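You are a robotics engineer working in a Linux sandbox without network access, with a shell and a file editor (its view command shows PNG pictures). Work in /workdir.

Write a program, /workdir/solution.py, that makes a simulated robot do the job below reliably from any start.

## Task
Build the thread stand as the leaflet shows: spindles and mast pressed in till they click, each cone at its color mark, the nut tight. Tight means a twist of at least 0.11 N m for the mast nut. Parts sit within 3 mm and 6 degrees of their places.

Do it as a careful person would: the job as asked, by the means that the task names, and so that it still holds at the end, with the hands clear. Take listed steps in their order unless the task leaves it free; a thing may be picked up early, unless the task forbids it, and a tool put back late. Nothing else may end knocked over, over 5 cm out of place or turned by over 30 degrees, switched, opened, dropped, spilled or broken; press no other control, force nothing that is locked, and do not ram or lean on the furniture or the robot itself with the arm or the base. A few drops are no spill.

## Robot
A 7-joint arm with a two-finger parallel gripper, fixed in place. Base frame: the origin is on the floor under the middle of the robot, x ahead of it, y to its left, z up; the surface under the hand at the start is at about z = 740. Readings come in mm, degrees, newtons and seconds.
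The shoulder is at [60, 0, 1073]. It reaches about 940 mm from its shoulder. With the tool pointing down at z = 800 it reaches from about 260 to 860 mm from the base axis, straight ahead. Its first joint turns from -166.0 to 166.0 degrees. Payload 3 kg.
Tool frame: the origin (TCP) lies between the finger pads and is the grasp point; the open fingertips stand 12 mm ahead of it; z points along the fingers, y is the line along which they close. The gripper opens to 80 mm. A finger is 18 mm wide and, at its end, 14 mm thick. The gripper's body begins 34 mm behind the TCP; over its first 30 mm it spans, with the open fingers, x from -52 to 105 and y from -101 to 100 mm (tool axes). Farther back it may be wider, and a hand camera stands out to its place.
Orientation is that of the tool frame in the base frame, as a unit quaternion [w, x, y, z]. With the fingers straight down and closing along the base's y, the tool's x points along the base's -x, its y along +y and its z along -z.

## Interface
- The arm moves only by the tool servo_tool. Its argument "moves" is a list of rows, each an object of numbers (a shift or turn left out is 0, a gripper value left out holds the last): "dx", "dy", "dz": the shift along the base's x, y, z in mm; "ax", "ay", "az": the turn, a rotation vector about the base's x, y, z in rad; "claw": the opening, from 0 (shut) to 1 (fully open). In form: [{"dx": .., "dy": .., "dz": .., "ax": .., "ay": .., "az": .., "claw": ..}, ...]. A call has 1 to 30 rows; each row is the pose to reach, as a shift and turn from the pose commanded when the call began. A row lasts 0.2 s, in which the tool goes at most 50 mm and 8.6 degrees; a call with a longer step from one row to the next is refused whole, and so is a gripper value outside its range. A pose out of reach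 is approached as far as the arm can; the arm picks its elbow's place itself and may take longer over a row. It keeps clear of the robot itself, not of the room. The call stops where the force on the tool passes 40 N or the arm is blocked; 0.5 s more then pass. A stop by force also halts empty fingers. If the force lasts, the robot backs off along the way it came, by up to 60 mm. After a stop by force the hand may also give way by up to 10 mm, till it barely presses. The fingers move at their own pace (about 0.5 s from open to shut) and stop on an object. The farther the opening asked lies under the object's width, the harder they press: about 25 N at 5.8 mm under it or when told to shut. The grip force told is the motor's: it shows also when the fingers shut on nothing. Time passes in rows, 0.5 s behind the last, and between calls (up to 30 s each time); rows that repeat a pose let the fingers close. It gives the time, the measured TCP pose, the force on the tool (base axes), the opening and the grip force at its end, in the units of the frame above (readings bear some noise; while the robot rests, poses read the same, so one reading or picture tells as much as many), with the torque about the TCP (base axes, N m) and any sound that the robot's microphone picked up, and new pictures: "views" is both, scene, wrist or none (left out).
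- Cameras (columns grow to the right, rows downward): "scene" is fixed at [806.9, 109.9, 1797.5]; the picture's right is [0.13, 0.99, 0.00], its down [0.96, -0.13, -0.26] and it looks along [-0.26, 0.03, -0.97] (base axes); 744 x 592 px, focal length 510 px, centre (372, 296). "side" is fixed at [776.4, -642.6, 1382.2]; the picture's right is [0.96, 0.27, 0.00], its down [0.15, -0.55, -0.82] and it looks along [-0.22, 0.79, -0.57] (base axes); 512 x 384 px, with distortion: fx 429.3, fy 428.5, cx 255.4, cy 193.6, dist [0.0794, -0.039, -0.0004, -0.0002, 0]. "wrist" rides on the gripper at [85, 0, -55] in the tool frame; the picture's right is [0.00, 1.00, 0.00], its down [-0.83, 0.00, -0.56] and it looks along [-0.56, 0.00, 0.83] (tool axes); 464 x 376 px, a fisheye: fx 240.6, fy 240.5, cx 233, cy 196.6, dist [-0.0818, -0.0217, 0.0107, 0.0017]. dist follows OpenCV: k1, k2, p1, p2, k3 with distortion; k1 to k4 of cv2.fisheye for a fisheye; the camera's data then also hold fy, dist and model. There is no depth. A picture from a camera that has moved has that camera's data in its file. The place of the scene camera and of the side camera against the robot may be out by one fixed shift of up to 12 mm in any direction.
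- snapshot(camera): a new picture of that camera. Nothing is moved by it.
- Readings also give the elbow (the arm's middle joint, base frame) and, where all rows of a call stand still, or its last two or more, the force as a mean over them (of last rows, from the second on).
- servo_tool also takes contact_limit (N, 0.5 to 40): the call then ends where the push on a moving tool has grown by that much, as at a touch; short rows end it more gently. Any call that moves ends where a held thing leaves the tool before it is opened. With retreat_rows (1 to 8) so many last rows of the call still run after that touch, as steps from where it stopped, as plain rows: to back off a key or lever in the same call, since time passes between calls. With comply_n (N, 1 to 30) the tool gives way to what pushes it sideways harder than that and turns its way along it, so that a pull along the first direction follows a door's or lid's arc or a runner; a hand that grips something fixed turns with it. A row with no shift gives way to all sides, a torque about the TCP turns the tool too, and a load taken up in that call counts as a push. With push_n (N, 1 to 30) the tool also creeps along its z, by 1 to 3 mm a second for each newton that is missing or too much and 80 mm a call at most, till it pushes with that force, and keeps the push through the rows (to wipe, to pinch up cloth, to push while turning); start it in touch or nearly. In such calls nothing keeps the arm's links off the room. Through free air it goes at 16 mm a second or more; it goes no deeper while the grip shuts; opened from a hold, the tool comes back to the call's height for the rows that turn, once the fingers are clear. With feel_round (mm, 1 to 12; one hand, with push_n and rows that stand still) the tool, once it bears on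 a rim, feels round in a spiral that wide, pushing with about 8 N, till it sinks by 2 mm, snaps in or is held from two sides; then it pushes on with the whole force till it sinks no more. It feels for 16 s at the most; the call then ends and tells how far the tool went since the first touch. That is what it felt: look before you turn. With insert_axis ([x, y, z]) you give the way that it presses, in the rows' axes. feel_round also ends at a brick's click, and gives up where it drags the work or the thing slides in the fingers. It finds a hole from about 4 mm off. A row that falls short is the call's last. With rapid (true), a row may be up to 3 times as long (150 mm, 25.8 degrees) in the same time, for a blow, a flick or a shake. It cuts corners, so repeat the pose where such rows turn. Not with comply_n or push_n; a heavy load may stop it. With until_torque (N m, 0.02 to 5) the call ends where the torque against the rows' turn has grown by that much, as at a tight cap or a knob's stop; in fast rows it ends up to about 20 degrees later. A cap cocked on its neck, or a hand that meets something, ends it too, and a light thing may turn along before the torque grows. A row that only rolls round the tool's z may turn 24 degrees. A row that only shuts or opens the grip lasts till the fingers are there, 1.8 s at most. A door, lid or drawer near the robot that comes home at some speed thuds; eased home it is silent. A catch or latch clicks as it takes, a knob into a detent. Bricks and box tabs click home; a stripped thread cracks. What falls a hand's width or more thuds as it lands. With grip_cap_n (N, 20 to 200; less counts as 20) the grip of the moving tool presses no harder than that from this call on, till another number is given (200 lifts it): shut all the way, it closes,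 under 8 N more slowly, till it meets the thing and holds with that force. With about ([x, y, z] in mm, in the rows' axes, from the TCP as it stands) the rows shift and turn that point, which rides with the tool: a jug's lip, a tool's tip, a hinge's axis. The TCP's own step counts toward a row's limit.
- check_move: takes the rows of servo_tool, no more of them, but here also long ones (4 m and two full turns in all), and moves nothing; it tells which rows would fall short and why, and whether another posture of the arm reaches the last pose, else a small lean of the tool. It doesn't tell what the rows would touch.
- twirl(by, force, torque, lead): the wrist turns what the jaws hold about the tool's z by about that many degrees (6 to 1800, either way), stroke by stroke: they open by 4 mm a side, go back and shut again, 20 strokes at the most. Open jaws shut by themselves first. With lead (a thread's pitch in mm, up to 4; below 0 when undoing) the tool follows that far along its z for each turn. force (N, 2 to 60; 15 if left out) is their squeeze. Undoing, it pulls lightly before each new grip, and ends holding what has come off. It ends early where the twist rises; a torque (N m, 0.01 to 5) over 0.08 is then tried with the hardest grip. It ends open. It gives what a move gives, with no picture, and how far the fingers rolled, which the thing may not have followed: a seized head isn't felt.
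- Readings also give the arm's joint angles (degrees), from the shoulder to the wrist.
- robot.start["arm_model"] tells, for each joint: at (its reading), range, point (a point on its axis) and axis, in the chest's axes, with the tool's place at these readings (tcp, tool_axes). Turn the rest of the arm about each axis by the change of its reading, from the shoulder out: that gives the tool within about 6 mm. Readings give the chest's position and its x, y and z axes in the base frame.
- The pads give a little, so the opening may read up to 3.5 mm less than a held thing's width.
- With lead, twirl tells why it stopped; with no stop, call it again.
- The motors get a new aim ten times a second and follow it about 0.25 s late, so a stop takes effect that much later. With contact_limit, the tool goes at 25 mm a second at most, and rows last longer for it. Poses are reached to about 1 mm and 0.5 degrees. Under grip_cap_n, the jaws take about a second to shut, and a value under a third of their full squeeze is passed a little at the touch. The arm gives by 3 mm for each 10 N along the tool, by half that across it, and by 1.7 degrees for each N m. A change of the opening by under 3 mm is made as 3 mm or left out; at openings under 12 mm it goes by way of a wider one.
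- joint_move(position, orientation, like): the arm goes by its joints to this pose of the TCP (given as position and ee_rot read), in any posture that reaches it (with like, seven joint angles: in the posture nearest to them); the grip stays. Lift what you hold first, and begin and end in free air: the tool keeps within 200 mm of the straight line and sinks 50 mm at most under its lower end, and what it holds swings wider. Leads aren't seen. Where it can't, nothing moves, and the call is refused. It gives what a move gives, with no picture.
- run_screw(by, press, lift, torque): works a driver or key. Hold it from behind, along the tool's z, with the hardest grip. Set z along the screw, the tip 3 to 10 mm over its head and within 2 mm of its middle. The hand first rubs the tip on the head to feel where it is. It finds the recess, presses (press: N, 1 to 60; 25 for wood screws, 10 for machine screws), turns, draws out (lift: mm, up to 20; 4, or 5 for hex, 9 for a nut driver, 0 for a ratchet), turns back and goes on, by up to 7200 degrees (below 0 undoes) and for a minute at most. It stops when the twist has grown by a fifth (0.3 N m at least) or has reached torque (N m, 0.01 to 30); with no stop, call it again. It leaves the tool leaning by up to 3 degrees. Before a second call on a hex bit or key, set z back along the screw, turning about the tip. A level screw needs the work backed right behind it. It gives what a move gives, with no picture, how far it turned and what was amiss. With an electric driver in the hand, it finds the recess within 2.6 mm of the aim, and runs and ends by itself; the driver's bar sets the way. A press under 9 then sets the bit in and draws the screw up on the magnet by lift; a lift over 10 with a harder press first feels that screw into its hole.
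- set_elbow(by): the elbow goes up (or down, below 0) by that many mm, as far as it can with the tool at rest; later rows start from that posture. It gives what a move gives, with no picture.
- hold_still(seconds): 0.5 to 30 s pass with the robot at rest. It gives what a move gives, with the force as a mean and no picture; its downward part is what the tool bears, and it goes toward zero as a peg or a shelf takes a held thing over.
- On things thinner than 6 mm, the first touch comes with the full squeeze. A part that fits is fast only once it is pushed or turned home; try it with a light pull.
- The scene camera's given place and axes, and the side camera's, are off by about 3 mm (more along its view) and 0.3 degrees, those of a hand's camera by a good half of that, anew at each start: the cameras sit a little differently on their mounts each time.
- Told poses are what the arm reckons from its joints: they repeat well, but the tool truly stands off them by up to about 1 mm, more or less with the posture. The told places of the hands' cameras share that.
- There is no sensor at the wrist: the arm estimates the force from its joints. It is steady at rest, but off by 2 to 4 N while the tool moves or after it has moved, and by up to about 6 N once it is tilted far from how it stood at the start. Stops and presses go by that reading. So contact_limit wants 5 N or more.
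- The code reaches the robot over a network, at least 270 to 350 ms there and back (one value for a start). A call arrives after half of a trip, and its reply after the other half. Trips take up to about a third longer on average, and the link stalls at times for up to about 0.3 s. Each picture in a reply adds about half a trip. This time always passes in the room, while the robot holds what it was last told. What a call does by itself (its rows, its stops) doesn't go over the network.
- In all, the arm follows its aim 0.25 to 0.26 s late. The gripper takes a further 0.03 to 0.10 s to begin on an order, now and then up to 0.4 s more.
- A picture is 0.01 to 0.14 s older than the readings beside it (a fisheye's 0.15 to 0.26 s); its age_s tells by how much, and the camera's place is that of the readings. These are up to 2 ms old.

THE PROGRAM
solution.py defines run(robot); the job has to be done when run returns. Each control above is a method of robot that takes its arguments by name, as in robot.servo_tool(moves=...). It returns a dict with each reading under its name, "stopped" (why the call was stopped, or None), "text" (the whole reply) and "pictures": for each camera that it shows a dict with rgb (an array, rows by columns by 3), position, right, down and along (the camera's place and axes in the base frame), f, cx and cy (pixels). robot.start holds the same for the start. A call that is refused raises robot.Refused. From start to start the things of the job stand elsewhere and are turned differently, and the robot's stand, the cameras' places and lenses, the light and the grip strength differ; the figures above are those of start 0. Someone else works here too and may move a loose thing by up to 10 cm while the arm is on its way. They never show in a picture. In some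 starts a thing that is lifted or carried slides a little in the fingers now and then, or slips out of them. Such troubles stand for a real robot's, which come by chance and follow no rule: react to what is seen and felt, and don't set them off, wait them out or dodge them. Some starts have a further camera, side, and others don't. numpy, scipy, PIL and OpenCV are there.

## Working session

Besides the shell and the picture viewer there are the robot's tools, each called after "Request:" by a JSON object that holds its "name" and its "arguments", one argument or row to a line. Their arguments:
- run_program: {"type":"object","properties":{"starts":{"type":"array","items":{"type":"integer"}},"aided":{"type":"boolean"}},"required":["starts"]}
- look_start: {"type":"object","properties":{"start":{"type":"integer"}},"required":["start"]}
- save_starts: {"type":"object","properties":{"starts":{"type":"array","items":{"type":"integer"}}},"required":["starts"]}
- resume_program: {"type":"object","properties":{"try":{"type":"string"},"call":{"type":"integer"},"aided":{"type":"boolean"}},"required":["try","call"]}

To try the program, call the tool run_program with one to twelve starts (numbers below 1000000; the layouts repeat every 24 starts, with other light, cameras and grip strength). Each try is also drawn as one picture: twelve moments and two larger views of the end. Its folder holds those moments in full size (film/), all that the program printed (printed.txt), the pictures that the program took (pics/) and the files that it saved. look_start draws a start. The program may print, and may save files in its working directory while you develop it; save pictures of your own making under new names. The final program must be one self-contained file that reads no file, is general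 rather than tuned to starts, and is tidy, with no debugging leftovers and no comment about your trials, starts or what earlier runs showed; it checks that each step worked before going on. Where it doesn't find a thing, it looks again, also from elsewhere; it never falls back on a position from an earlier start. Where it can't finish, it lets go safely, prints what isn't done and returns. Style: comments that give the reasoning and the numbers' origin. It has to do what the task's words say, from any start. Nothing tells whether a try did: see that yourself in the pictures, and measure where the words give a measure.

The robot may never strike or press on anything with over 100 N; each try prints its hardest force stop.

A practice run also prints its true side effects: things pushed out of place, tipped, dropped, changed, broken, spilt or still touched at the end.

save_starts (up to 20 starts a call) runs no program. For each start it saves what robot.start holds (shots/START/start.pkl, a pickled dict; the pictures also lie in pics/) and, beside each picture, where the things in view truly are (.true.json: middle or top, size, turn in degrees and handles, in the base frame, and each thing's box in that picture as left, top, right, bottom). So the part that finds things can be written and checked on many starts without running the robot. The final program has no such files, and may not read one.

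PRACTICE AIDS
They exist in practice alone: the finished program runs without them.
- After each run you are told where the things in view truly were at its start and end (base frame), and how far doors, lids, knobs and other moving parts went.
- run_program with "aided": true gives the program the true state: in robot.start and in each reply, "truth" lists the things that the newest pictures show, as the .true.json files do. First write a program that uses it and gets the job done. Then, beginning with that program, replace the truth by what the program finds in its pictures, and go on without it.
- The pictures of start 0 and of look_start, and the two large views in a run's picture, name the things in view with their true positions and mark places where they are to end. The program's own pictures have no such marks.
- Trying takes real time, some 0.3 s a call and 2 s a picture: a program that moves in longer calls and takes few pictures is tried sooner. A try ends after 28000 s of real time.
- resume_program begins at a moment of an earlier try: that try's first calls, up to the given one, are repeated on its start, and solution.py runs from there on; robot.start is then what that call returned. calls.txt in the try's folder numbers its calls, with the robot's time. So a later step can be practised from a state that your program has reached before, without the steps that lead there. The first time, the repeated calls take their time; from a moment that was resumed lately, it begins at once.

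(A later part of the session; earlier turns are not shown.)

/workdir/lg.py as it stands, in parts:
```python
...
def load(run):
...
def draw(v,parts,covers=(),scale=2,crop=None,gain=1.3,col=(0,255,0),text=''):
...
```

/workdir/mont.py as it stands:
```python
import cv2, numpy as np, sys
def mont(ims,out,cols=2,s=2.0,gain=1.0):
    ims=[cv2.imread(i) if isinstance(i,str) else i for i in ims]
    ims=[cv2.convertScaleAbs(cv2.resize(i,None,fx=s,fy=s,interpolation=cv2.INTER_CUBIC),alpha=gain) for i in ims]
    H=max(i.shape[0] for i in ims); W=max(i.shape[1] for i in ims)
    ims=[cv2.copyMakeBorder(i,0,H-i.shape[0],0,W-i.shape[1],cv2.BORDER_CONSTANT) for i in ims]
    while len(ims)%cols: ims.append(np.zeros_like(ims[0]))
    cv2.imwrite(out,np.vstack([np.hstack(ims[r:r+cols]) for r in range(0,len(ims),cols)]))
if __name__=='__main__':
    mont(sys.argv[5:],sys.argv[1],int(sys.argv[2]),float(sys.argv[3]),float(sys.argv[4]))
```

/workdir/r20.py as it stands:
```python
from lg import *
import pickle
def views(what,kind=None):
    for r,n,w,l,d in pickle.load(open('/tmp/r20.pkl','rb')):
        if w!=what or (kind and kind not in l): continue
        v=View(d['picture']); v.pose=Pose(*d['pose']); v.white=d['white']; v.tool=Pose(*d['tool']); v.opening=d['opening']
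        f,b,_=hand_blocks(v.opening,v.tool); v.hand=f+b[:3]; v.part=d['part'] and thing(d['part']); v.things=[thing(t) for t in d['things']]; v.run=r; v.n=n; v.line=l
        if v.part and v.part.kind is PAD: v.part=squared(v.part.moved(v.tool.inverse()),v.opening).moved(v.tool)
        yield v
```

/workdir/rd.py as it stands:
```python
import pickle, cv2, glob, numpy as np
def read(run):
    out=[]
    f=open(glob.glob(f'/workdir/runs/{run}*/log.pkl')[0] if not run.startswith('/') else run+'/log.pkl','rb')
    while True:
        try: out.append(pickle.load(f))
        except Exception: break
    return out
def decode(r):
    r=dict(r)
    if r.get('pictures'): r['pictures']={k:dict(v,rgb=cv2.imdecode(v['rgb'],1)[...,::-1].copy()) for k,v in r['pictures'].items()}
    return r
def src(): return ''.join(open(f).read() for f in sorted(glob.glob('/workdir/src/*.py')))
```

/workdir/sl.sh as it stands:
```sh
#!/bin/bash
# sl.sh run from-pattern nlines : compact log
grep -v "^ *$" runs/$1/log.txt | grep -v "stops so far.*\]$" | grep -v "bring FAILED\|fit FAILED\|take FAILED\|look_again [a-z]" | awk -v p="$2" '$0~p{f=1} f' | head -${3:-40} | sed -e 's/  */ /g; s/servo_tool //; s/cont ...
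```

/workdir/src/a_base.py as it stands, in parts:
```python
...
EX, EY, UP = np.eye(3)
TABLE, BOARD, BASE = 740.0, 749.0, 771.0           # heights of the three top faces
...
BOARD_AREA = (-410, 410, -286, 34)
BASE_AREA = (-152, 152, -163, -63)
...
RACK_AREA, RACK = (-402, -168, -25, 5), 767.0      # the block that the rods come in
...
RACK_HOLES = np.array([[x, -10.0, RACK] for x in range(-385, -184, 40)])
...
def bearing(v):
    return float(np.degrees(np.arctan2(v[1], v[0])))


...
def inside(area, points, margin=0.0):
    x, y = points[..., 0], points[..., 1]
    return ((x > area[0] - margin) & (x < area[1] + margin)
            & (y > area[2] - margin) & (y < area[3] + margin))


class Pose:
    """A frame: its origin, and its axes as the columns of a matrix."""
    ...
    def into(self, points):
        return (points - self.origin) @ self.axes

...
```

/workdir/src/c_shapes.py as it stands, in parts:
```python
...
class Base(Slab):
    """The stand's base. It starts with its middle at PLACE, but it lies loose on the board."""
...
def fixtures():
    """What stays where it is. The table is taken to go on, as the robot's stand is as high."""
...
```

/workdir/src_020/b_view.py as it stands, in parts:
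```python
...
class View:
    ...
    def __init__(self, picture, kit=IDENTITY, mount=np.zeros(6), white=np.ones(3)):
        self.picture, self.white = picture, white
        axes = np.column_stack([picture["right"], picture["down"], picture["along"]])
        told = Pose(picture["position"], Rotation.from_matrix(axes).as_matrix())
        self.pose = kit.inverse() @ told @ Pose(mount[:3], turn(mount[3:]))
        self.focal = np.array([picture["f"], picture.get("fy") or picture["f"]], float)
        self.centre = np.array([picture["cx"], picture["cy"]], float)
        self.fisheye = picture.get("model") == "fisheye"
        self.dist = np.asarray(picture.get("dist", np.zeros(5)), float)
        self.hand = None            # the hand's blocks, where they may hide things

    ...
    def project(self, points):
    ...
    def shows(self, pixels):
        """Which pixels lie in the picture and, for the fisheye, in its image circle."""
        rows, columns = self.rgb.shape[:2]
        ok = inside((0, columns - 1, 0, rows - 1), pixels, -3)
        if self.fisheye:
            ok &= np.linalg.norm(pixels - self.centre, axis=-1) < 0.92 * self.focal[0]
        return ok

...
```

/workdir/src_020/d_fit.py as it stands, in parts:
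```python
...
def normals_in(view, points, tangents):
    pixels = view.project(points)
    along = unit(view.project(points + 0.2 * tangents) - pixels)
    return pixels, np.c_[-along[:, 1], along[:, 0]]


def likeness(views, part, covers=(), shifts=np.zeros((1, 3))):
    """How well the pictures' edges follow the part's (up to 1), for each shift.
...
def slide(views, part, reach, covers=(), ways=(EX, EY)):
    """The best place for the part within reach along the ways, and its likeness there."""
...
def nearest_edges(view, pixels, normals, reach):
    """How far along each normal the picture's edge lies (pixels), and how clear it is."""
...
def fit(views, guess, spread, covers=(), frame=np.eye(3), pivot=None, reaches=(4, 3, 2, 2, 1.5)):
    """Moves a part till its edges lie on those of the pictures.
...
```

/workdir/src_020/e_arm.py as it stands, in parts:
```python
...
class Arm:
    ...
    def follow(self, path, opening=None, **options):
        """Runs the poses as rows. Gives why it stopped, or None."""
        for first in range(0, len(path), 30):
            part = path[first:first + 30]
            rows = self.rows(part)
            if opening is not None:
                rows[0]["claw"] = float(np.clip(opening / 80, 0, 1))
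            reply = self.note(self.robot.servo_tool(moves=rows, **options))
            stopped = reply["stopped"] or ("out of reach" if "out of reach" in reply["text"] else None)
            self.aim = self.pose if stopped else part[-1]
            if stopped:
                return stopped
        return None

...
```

```bash
cd /workdir && ./sl.sh 020_start120 "^.550" 60 150 | grep -v look_at
```

```text
[550] check_load holder L 0.72 -> 0.72 shift [0. 0. 0.] foot [0. 0. 0.] turn [-0. -0. -0.] 
[551] brought holder ('head 45 lean 0', 'goal z', np.float64(808.7), 'short', 6, 'off', array([-0.4, 0.3]))
[552] {'lim': 6} z 874.8 F [-1.8 -1. -0.5] op 26.8 ['stopped in row 3: touch']
[553] {'push_n': 8, 'feel_round': 4} z 812.2 F [-0.6 -1.5 -0.5] op 26.8 ['the tool went since the first touch: [-3.0, -4.5, -62.7]', 'stopped in row 3
[559] at_seat holder -3.5 L 0.4 
[559] BUILT holder 
[572] {'lim': 7} z 855.6 F [-1.9 -1. 1. ] op 31.8 []
[574] TOOK lower mast head 180 lean 0 slant 0 op 13.2 31.6 load [-0. 0. -0.]
[576] {} z 863.2 F [-0.5 0.8 -1. ] op 0.0 ['stopped in row 8: the held thing left the tool']
[588] noted lower mast [' [-222. -97.1 764.5] T98.5/-89 ']
[602] SEARCH lower mast [-222.7 -97.1 763.9] T99.2/-89
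[629] {'lim': 7} z 767.5 F [-1.1 -0.4 1.4] op 31.0 []
[630] {'lim': 5} z 766.5 F [-1. -0.7 1.4] op 31.0 ['stopped in row 5: touch']
[634] check_load lower mast L 0.75 -> 0.75 shift [-0. 0. -0.] foot [-0. 0. -0.] turn [-0. 0. -0.] 
[634] TOOK lower mast head 90 lean 12 slant -90 op 12.8 31.7 load [1.6 -0. 9.8]
[634] brought lower mast None
[637] check_load lower mast L 0.83 -> 0.83 shift [0. 0. -0.] foot [0. 0. -0.] turn [0. -0. 0.] 
[638] brought lower mast ('head 161 lean 90', 'goal z', np.float64(854.4), 'short', 0, 'off', array([-0.2, 0.3]))
[639] {'lim': 7} z 852.9 F [-1.8 0.7 6.5] op 12.8 []
[641] SET DOWN lower mast [-225. -10. 809.] T0.0/0 head 161 lean 90
[641] not built lower mast 
[654] {'lim': 7} z 855.7 F [-1.5 -0.2 -0.8] op 31.8 []
[656] TOOK lower mast head -180 lean 0 slant 0 op 14.0 32.0 load [-0.4 -0. -0. ]
[659] check_load lower mast L 0.56 -> 0.67 shift [-0.2 0.2 0.7] foot [5.8 0.6 0.6] turn [-0.2 3.3 -0.2] 
[660] brought lower mast ('head 150 lean 3', 'goal z', np.float64(860.6), 'short', 0, 'off', array([-0.2, -0.3]))
[661] {'lim': 7} z 877.8 F [-1.5 0.4 0.7] op 13.2 ['stopped in row 4: touch']
[662] {'push_n': 12, 'feel_round': 4} z 860.9 F [-1.2 -0.1 0.7] op 12.8 ['the tool went since the first touch: [3.2, 3.5, -17.0]', 'stopped in row 3: 
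[663] {'lim': 28} z 861.0 F [-4.2 -0.1 24.3] op 13.2 []
[664] {'lim': 34} z 850.0 F [-2.7 2.3 26. ] op 13.6 []
[677] noted lower mast [' [170.8 25.1 755.8] T90.0/5 ']
[683] noted lower mast []
[707] noted lower mast [' [-347.3 -58.2 756.1] T99.8/176 ']
[715] noted lower mast []
[753] noted lower mast [' [-248.6 -318.4 768. ] T98.7/2 ']
[762] noted lower mast [' [-240.5 -326.2 761.3] T97.0/-2 ']
[771] noted lower mast [' [-482.3 -133. 746.8] T90.0/88 ']
[778] noted lower mast []
[778] SEARCH False
[802] noted lower mast [' [-347. -55.8 752.3] T95.1/177 ']
[809] noted lower mast [' [8.3 -195.5 776. ] T78.4/-172 ']
[815] noted lower mast []
[851] noted lower mast [' [-269.5 -317.7 772.6] T94.1/2 ']
[857] noted lower mast [' [-216. -329.6 748.8] T86.9/1 ']
[864] noted lower mast []
[864] SEARCH False
```

```bash
cd /workdir && cat > /tmp/p.py <<'EOF'
from lg import *
V=load('020_start120'); fixed=fixtures()[3:]
for n in sorted(V):
    if not 548<=n<=690: continue
    v=V[n]; base=Base(Base.PLACE); covers=fixed+v.things+([v.part] if v.part else [])
    g,s=slide([v],base,26,covers); seen=fit([v],g,(2,2,.01,.01,.01,1.5),covers)
    print(n,round(likeness([v],seen,covers)[0],2),(seen.middle-Base.PLACE)[:2],round(bearing(seen.pose.axes[:,0]),1),'tool',v.tool.origin)
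EOF
OMP_NUM_THREADS=1 python3 - < /tmp/p.py; cat runs/020_start120/printed.txt | tail -5
```

```text
550 0.78 [ 1.4 -2.7] -1.2 tool [ 112.7 -126.4  895.1]
556 0.64 [ 1.6 -2.5] -1.2 tool [ 113.  -131.2  857.1]
559 0.85 [ 1.8 -1.6] -1.1 tool [ 112.1 -162.5  864.3]
564 0.3 [ 4.3 -2.7] -1.3 tool [-265.6  -10.6  923.3]
568 0.34 [ 1.  -7.8] -0.7 tool [-223.9   -9.5  893.5]
582 0.75 [  8.5 -21.1] 1.5 tool [-223.7  -88.6  929.3]
585 0.68 [  7.8 -20.4] 2.0 tool [-236.9 -167.6  904.7]
588 0.55 [  7.9 -21.2] 1.4 tool [-210.9 -166.9  904.9]
591 0.8 [  7.6 -21.5] 1.6 tool [-200.3  -96.5  867.7]
602 0.1 [  4.5 -10.7] -0.1 tool [-259.3  -83.9  820.6]
607 0.71 [  8.4 -21.5] 1.5 tool [-201.2  -96.6  867.1]
617 0.08 [ 4.6 -4.3] -0.3 tool [-260.1  -84.3  820.2]
621 0.32 [  5.5 -22.6] 0.1 tool [-222.  -143.4  800.2]
625 0.38 [  3.1 -20.4] 1.6 tool [-227.7 -144.2  797.8]
634 0.61 [  6.5 -21.2] 1.4 tool [-239.  -143.9  881.7]
637 0.61 [  8.9 -21.2] 1.6 tool [-234.8   -7.2  890.1]
646 0.27 [ 10.2 -20.1] 0.5 tool [-265.7  -10.   922.8]
650 0.35 [  7.1 -18.3] 1.2 tool [-224.1  -10.1  893.8]
659 0.7 [  7.  -21.8] 1.6 tool [  0.7 -81.2 896.2]
671 0.62 [  7.1 -22. ] 1.6 tool [  0.9 -14.7 929.3]
674 0.81 [  7.1 -21.7] 1.6 tool [-12.5 -94.3 903.8]
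677 0.8 [  7.1 -21.9] 1.5 tool [ 13.7 -94.1 903.9]
680 0.13 [  2.2 -18.5] 0.9 tool [168.9  46.2 858.5]
683 0.47 [  7.1 -19.3] 1.0 tool [187.5  10.8 858.2]
686 0.47 [ -9.1 -22.7] 1.3 tool [330.5 -73.1 935.9]
689 0.68 [  6.9 -22.2] 1.3 tool [ 330.9 -188.9  959.4]
lower mast: it slipped out of the fingers
lower mast: it did not click
Stopped: no lower mast is to be seen.
Not fitted: lower mast, yellow cone, green cone, red cone, blue cone, upper mast, guide bar, nut.
calls 866 time 1804 real 4333
```

```bash
cd /workdir && ls runs/020_start120 runs/020_start120/film; sed -n '570,582p' runs/020_start120/calls.txt | cut -c1-160; cat > /tmp/p.py <<'EOF'
from lg import *
V=load('020_start120'); fixed=fixtures()[3:]
ims=[]
for n in (559,564,568,582,585,659):
    v=V[n]; ims.append(draw(v,v.things+[Base(Base.PLACE)],scale=1.4,text=n,gain=1.1))
mont(ims,'v/a.png',3,1)
L=read('020_start120'); n=0
for name,k,r in L[1:]:
    if name=='state':
        kit=Pose(*k['kit']); aim=k['aim'][0]; continue
    if name=='tag': continue
    if 'refused' not in r: n+=1
    if 574<=n<=579 and name=='servo_tool':
        print(n,'from',aim,'end',kit.into(np.array(r['position'])),r['force'],r['text'][:200].replace('\n','|'))
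        print(np.array([aim+kit.axes.T@[m['dx'],m['dy'],m['dz']] for m in k['moves']][:12]).round().tolist())
EOF
OMP_NUM_THREADS=1 python3 - < /tmp/p.py
```

```text
runs/020_start120:
calls.txt
film
film.png
log.pkl
log.txt
pics
printed.txt
solution.py

runs/020_start120/film:
00_0s.png
01_51s.png
02_117s.png
03_191s.png
04_301s.png
05_416s.png
06_638s.png
07_834s.png
08_1032s.png
09_1275s.png
10_1536s.png
11_1804s.png
570 929.0 s check_move
571 930.2 s servo_tool
572 932.9 s servo_tool
573 934.4 s servo_tool
574 936.0 s servo_tool
575 936.5 s check_move
576 939.2 s servo_tool
577 940.4 s servo_tool
578 941.9 s servo_tool
579 943.7 s servo_tool
580 944.2 s check_move
581 948.0 s servo_tool
582 948.3 s snapshot
574 from [-224.2   -9.5  855.8] end [-224.1   -9.8  881.1] [-1.0, 0.1, 0.2] time: 936.0|position: [507.9, 429.0, 881.1]|ee_rot: [-0.001, 0.924, -0.383, -0.001]|force: [-1.0, 0.1, 0.2]|torque: [0.15, 0.05, 0.03]|opening: 13.2|finger_force: 31.6|joint angles: [-12.2, 50.8, 64.2
[[-224.0, -10.0, 864.0], [-224.0, -10.0, 872.0], [-224.0, -10.0, 881.0], [-224.0, -10.0, 881.0]]
576 from [-224.2   -9.5  880.8] end [-223.5 -154.5  863.2] [-0.5, 0.8, -1.0] time: 939.2|position: [406.1, 326.1, 863.2]|ee_rot: [0.001, 0.916, -0.402, 0.002]|force: [-0.5, 0.8, -1.0]|torque: [0.12, 0.05, -0.12]|opening: 0.0|finger_force: 24.8|joint angles: [-34.5, 39.8, 74.2,
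[[-224.0, -10.0, 882.0], [-224.0, -23.0, 882.0], [-224.0, -47.0, 877.0], [-224.0, -66.0, 864.0], [-224.0, -93.0, 864.0], [-224.0, -121.0, 864.0], [-224.0, -148.0, 864.0], [-224.0, -175.0, 864.0], [-224.0, -202.0, 864.0], [-200.0, -205.0, 864.0], [-172.0, -205.0, 864.0], [-145.0, -205.0, 864.0]]
577 from [-223.5 -154.5  863.2] end [-223.6 -154.4  863.2] [-0.7, 0.5, -0.9] time: 940.4|position: [406.1, 326.3, 863.2]|ee_rot: [0.002, 0.916, -0.402, 0.001]|force: [-0.7, 0.5, -0.9]|mean force: [-0.67, 0.5, -1.01]|torque: [0.1, 0.02, -0.13]|opening: 0.0|finger_force: 25.3|jo
[[-223.0, -155.0, 863.0], [-223.0, -155.0, 863.0]]
578 from [-223.5 -154.5  863.2] end [-223.6 -154.4  863.3] [-0.6, 0.7, -1.1] time: 941.9|position: [406.1, 326.3, 863.3]|ee_rot: [0.002, 0.916, -0.402, 0.001]|force: [-0.6, 0.7, -1.1]|mean force: [-0.71, 0.49, -0.98]|torque: [0.08, 0.04, -0.12]|opening: 34.0|finger_force: 0.1|
[[-223.0, -155.0, 863.0], [-223.0, -155.0, 863.0]]
579 from [-223.5 -154.5  863.2] end [-223.8 -154.3  903.7] [-0.7, -0.3, 0.8] time: 943.7|position: [406.1, 326.5, 903.7]|ee_rot: [0.002, 0.916, -0.402, 0.001]|force: [-0.7, -0.3, 0.8]|torque: [0.18, -0.03, -0.02]|opening: 34.0|finger_force: 0.0|joint angles: [-40.9, 37.9, 83.0
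[[-224.0, -155.0, 871.0], [-224.0, -154.0, 879.0], [-224.0, -154.0, 887.0], [-224.0, -154.0, 895.0], [-224.0, -154.0, 903.0]]
```

View /workdir/v/a.png

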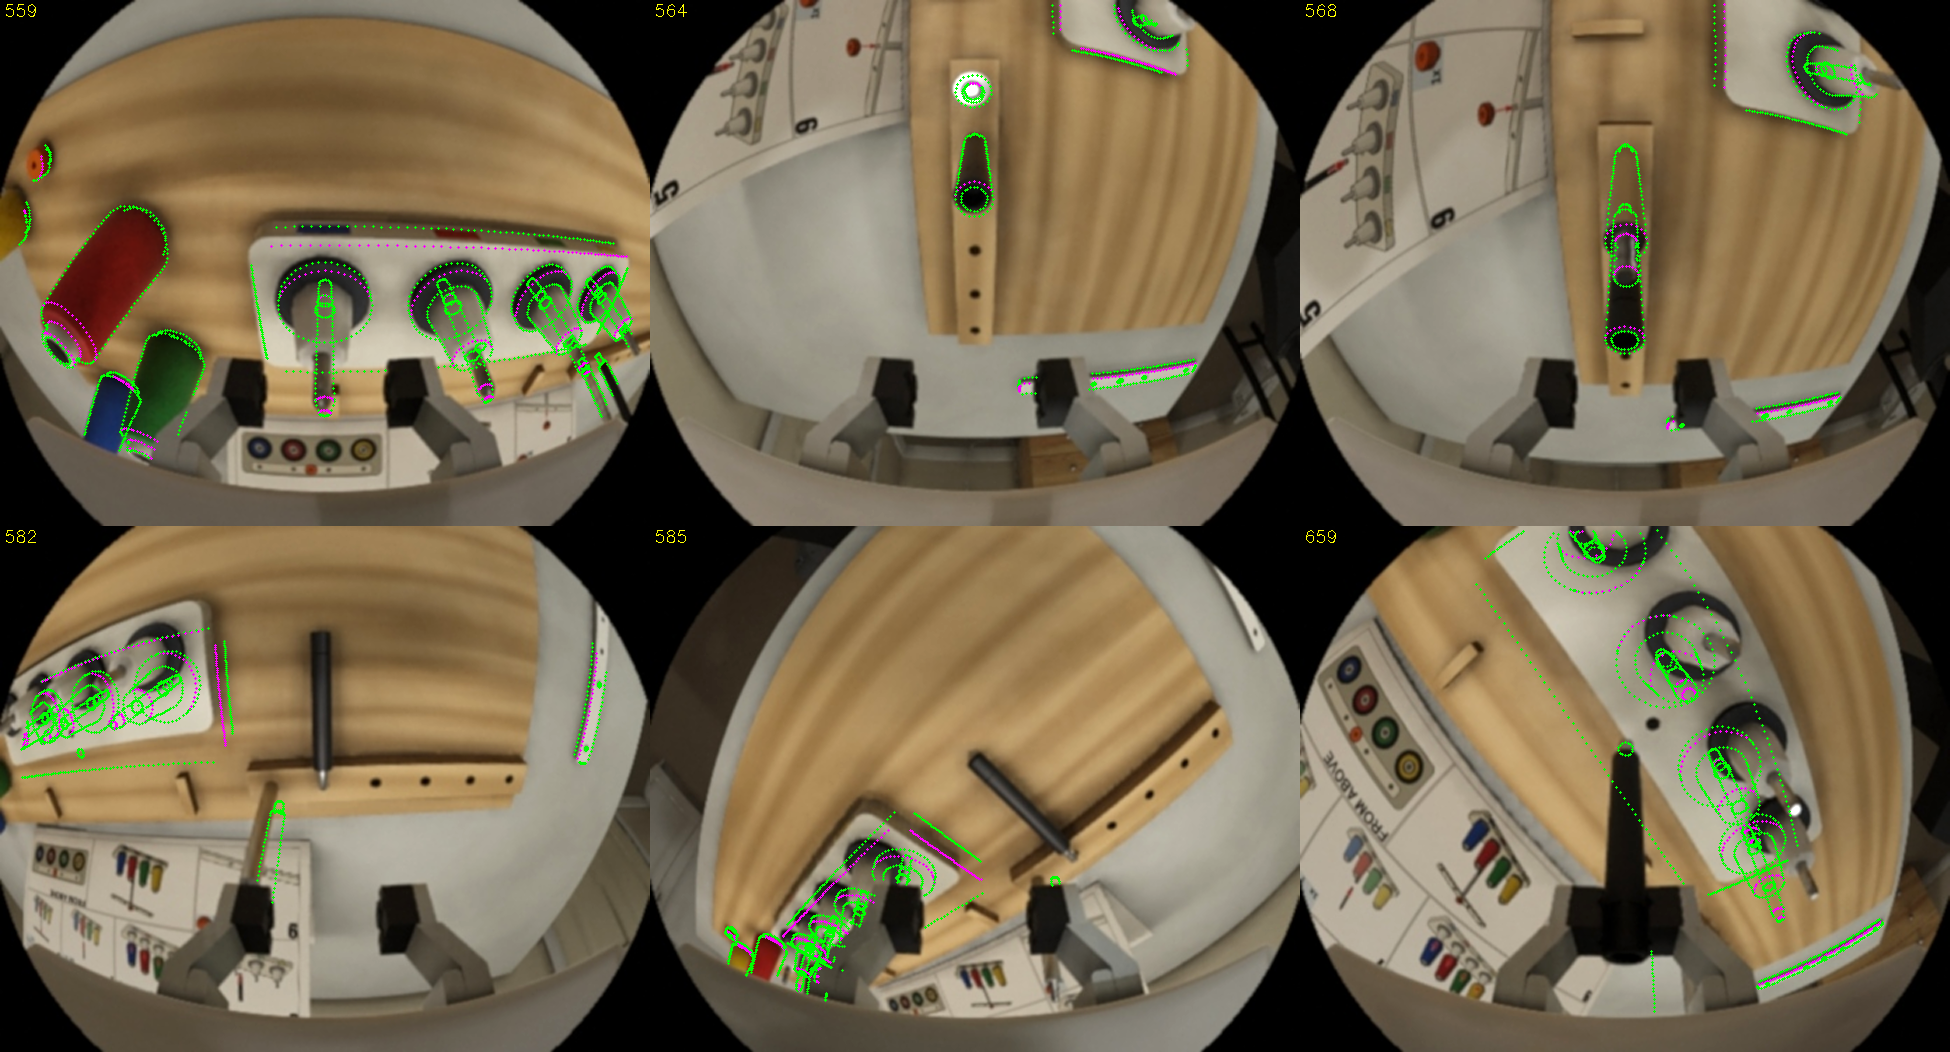

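```bash
cd /workdir && cat > /tmp/p.py <<'EOF'
from lg import *
V=load('020_start120')
ims=[]
def rect(a,z): return np.array([[x,y,z] for x in np.arange(a[0],a[1]+1,10) for y in a[2:]]+[[x,y,z] for y in np.arange(a[2],a[3]+1,10) for x in a[:2]],float)
for n in (564,582,650,689):
    v=V[n]; im=draw(v,[t for t in v.things if not inside(BASE_AREA,t.middle)],scale=2,text=n,gain=1.1)
    pts=np.vstack([rect(RACK_AREA,RACK),rect(BOARD_AREA,BOARD),RACK_HOLES,rect(BASE_AREA,BASE),rect((95,105,-20,20),765),rect((-105,-95,-20,20),765)])
    for q in (v.project(pts)+.5)*2-.5: cv2.circle(im,tuple(np.round(q).astype(int).tolist()),2,(255,0,0),-1)
    ims.append(im[:620])
mont(ims,'v/a.png',2,1)
EOF
OMP_NUM_THREADS=1 python3 - < /tmp/p.py
```

```text
(no output)
```

View /workdir/v/a.png

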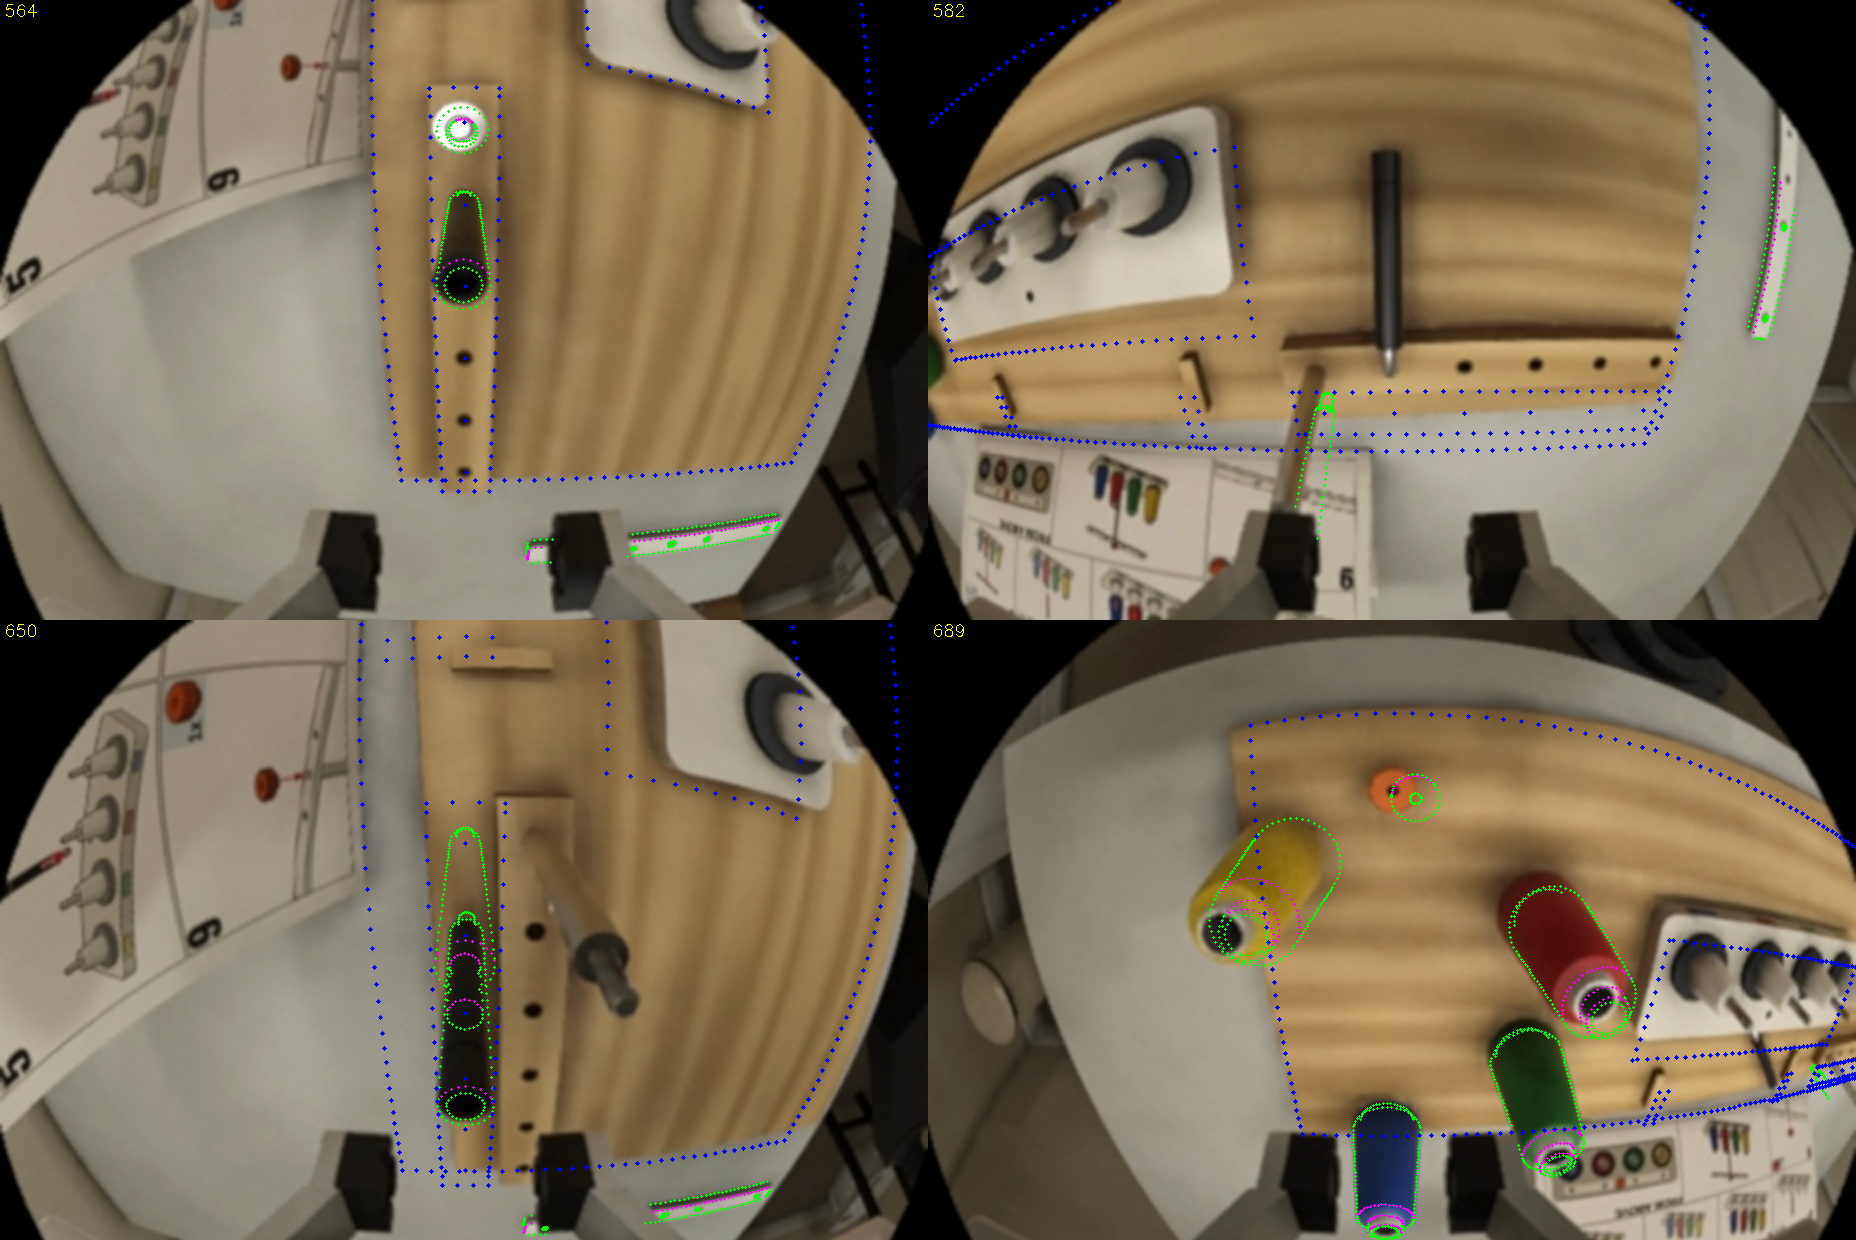

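```bash
cd /workdir && cat > /tmp/p.py <<'EOF'
from r20 import *
np.set_printoptions(precision=2)
x0,x1,y0,y1=BOARD_AREA
E={'x0':([x0,0],1,-EX),'x1':([x1,0],1,EX),'y0':([0,y0],0,-EY),'y1':([0,y1],0,EY)}
res={}
for v in views('look_at'):
    if v.run==120 and v.n>550: continue
    for k,(c,al,out) in E.items():
            z=BOARD
            t=np.arange(-390,391,8.) if al==0 else np.arange(-275,25,6.)
            P=np.tile([c[0],c[1],z],(len(t),1)).astype(float); P[:,al]=t
            eye=v.pose.origin; side=(eye-P[0])@out
            if side>0: continue
            px,n=normals_in(v,P,np.eye(3)[al]+0*P)
            ok=v.shows(px)&(px[:,1]<240)&(np.linalg.norm(P-eye,axis=1)<300)
            if ok.sum()<12: continue
            miss,clear=nearest_edges(v,px[ok],n[ok],5)
            rate=((v.project(P[ok]+out)-px[ok])*n[ok]).sum(1)
            res.setdefault(k,{}).setdefault(v.run,[]).append(np.median(miss/rate))
for k in sorted(res): print(k,np.array([np.median(a) for a in res[k].values()]))
EOF
OMP_NUM_THREADS=1 python3 - < /tmp/p.py
```

```text
x0 [-0.29 -0.78 -0.81 -0.88 -0.87 -0.94 -0.99 -0.66 -1.   -1.57 -0.93 -0.7 ]
x1 [-0.9   0.63 -0.95 -0.28 -0.37 -0.12 -0.07  0.03 -0.95 -0.59]
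y0 [-1.23 -1.14 -0.22 -0.83 -1.13 -1.38 -1.17 -0.62 -1.1  -0.91 -1.2  -1.57]
y1 [ 0.65  0.45 -0.06  0.37  0.21  0.35  0.76  1.37  0.54  1.02  0.38  0.58]
```

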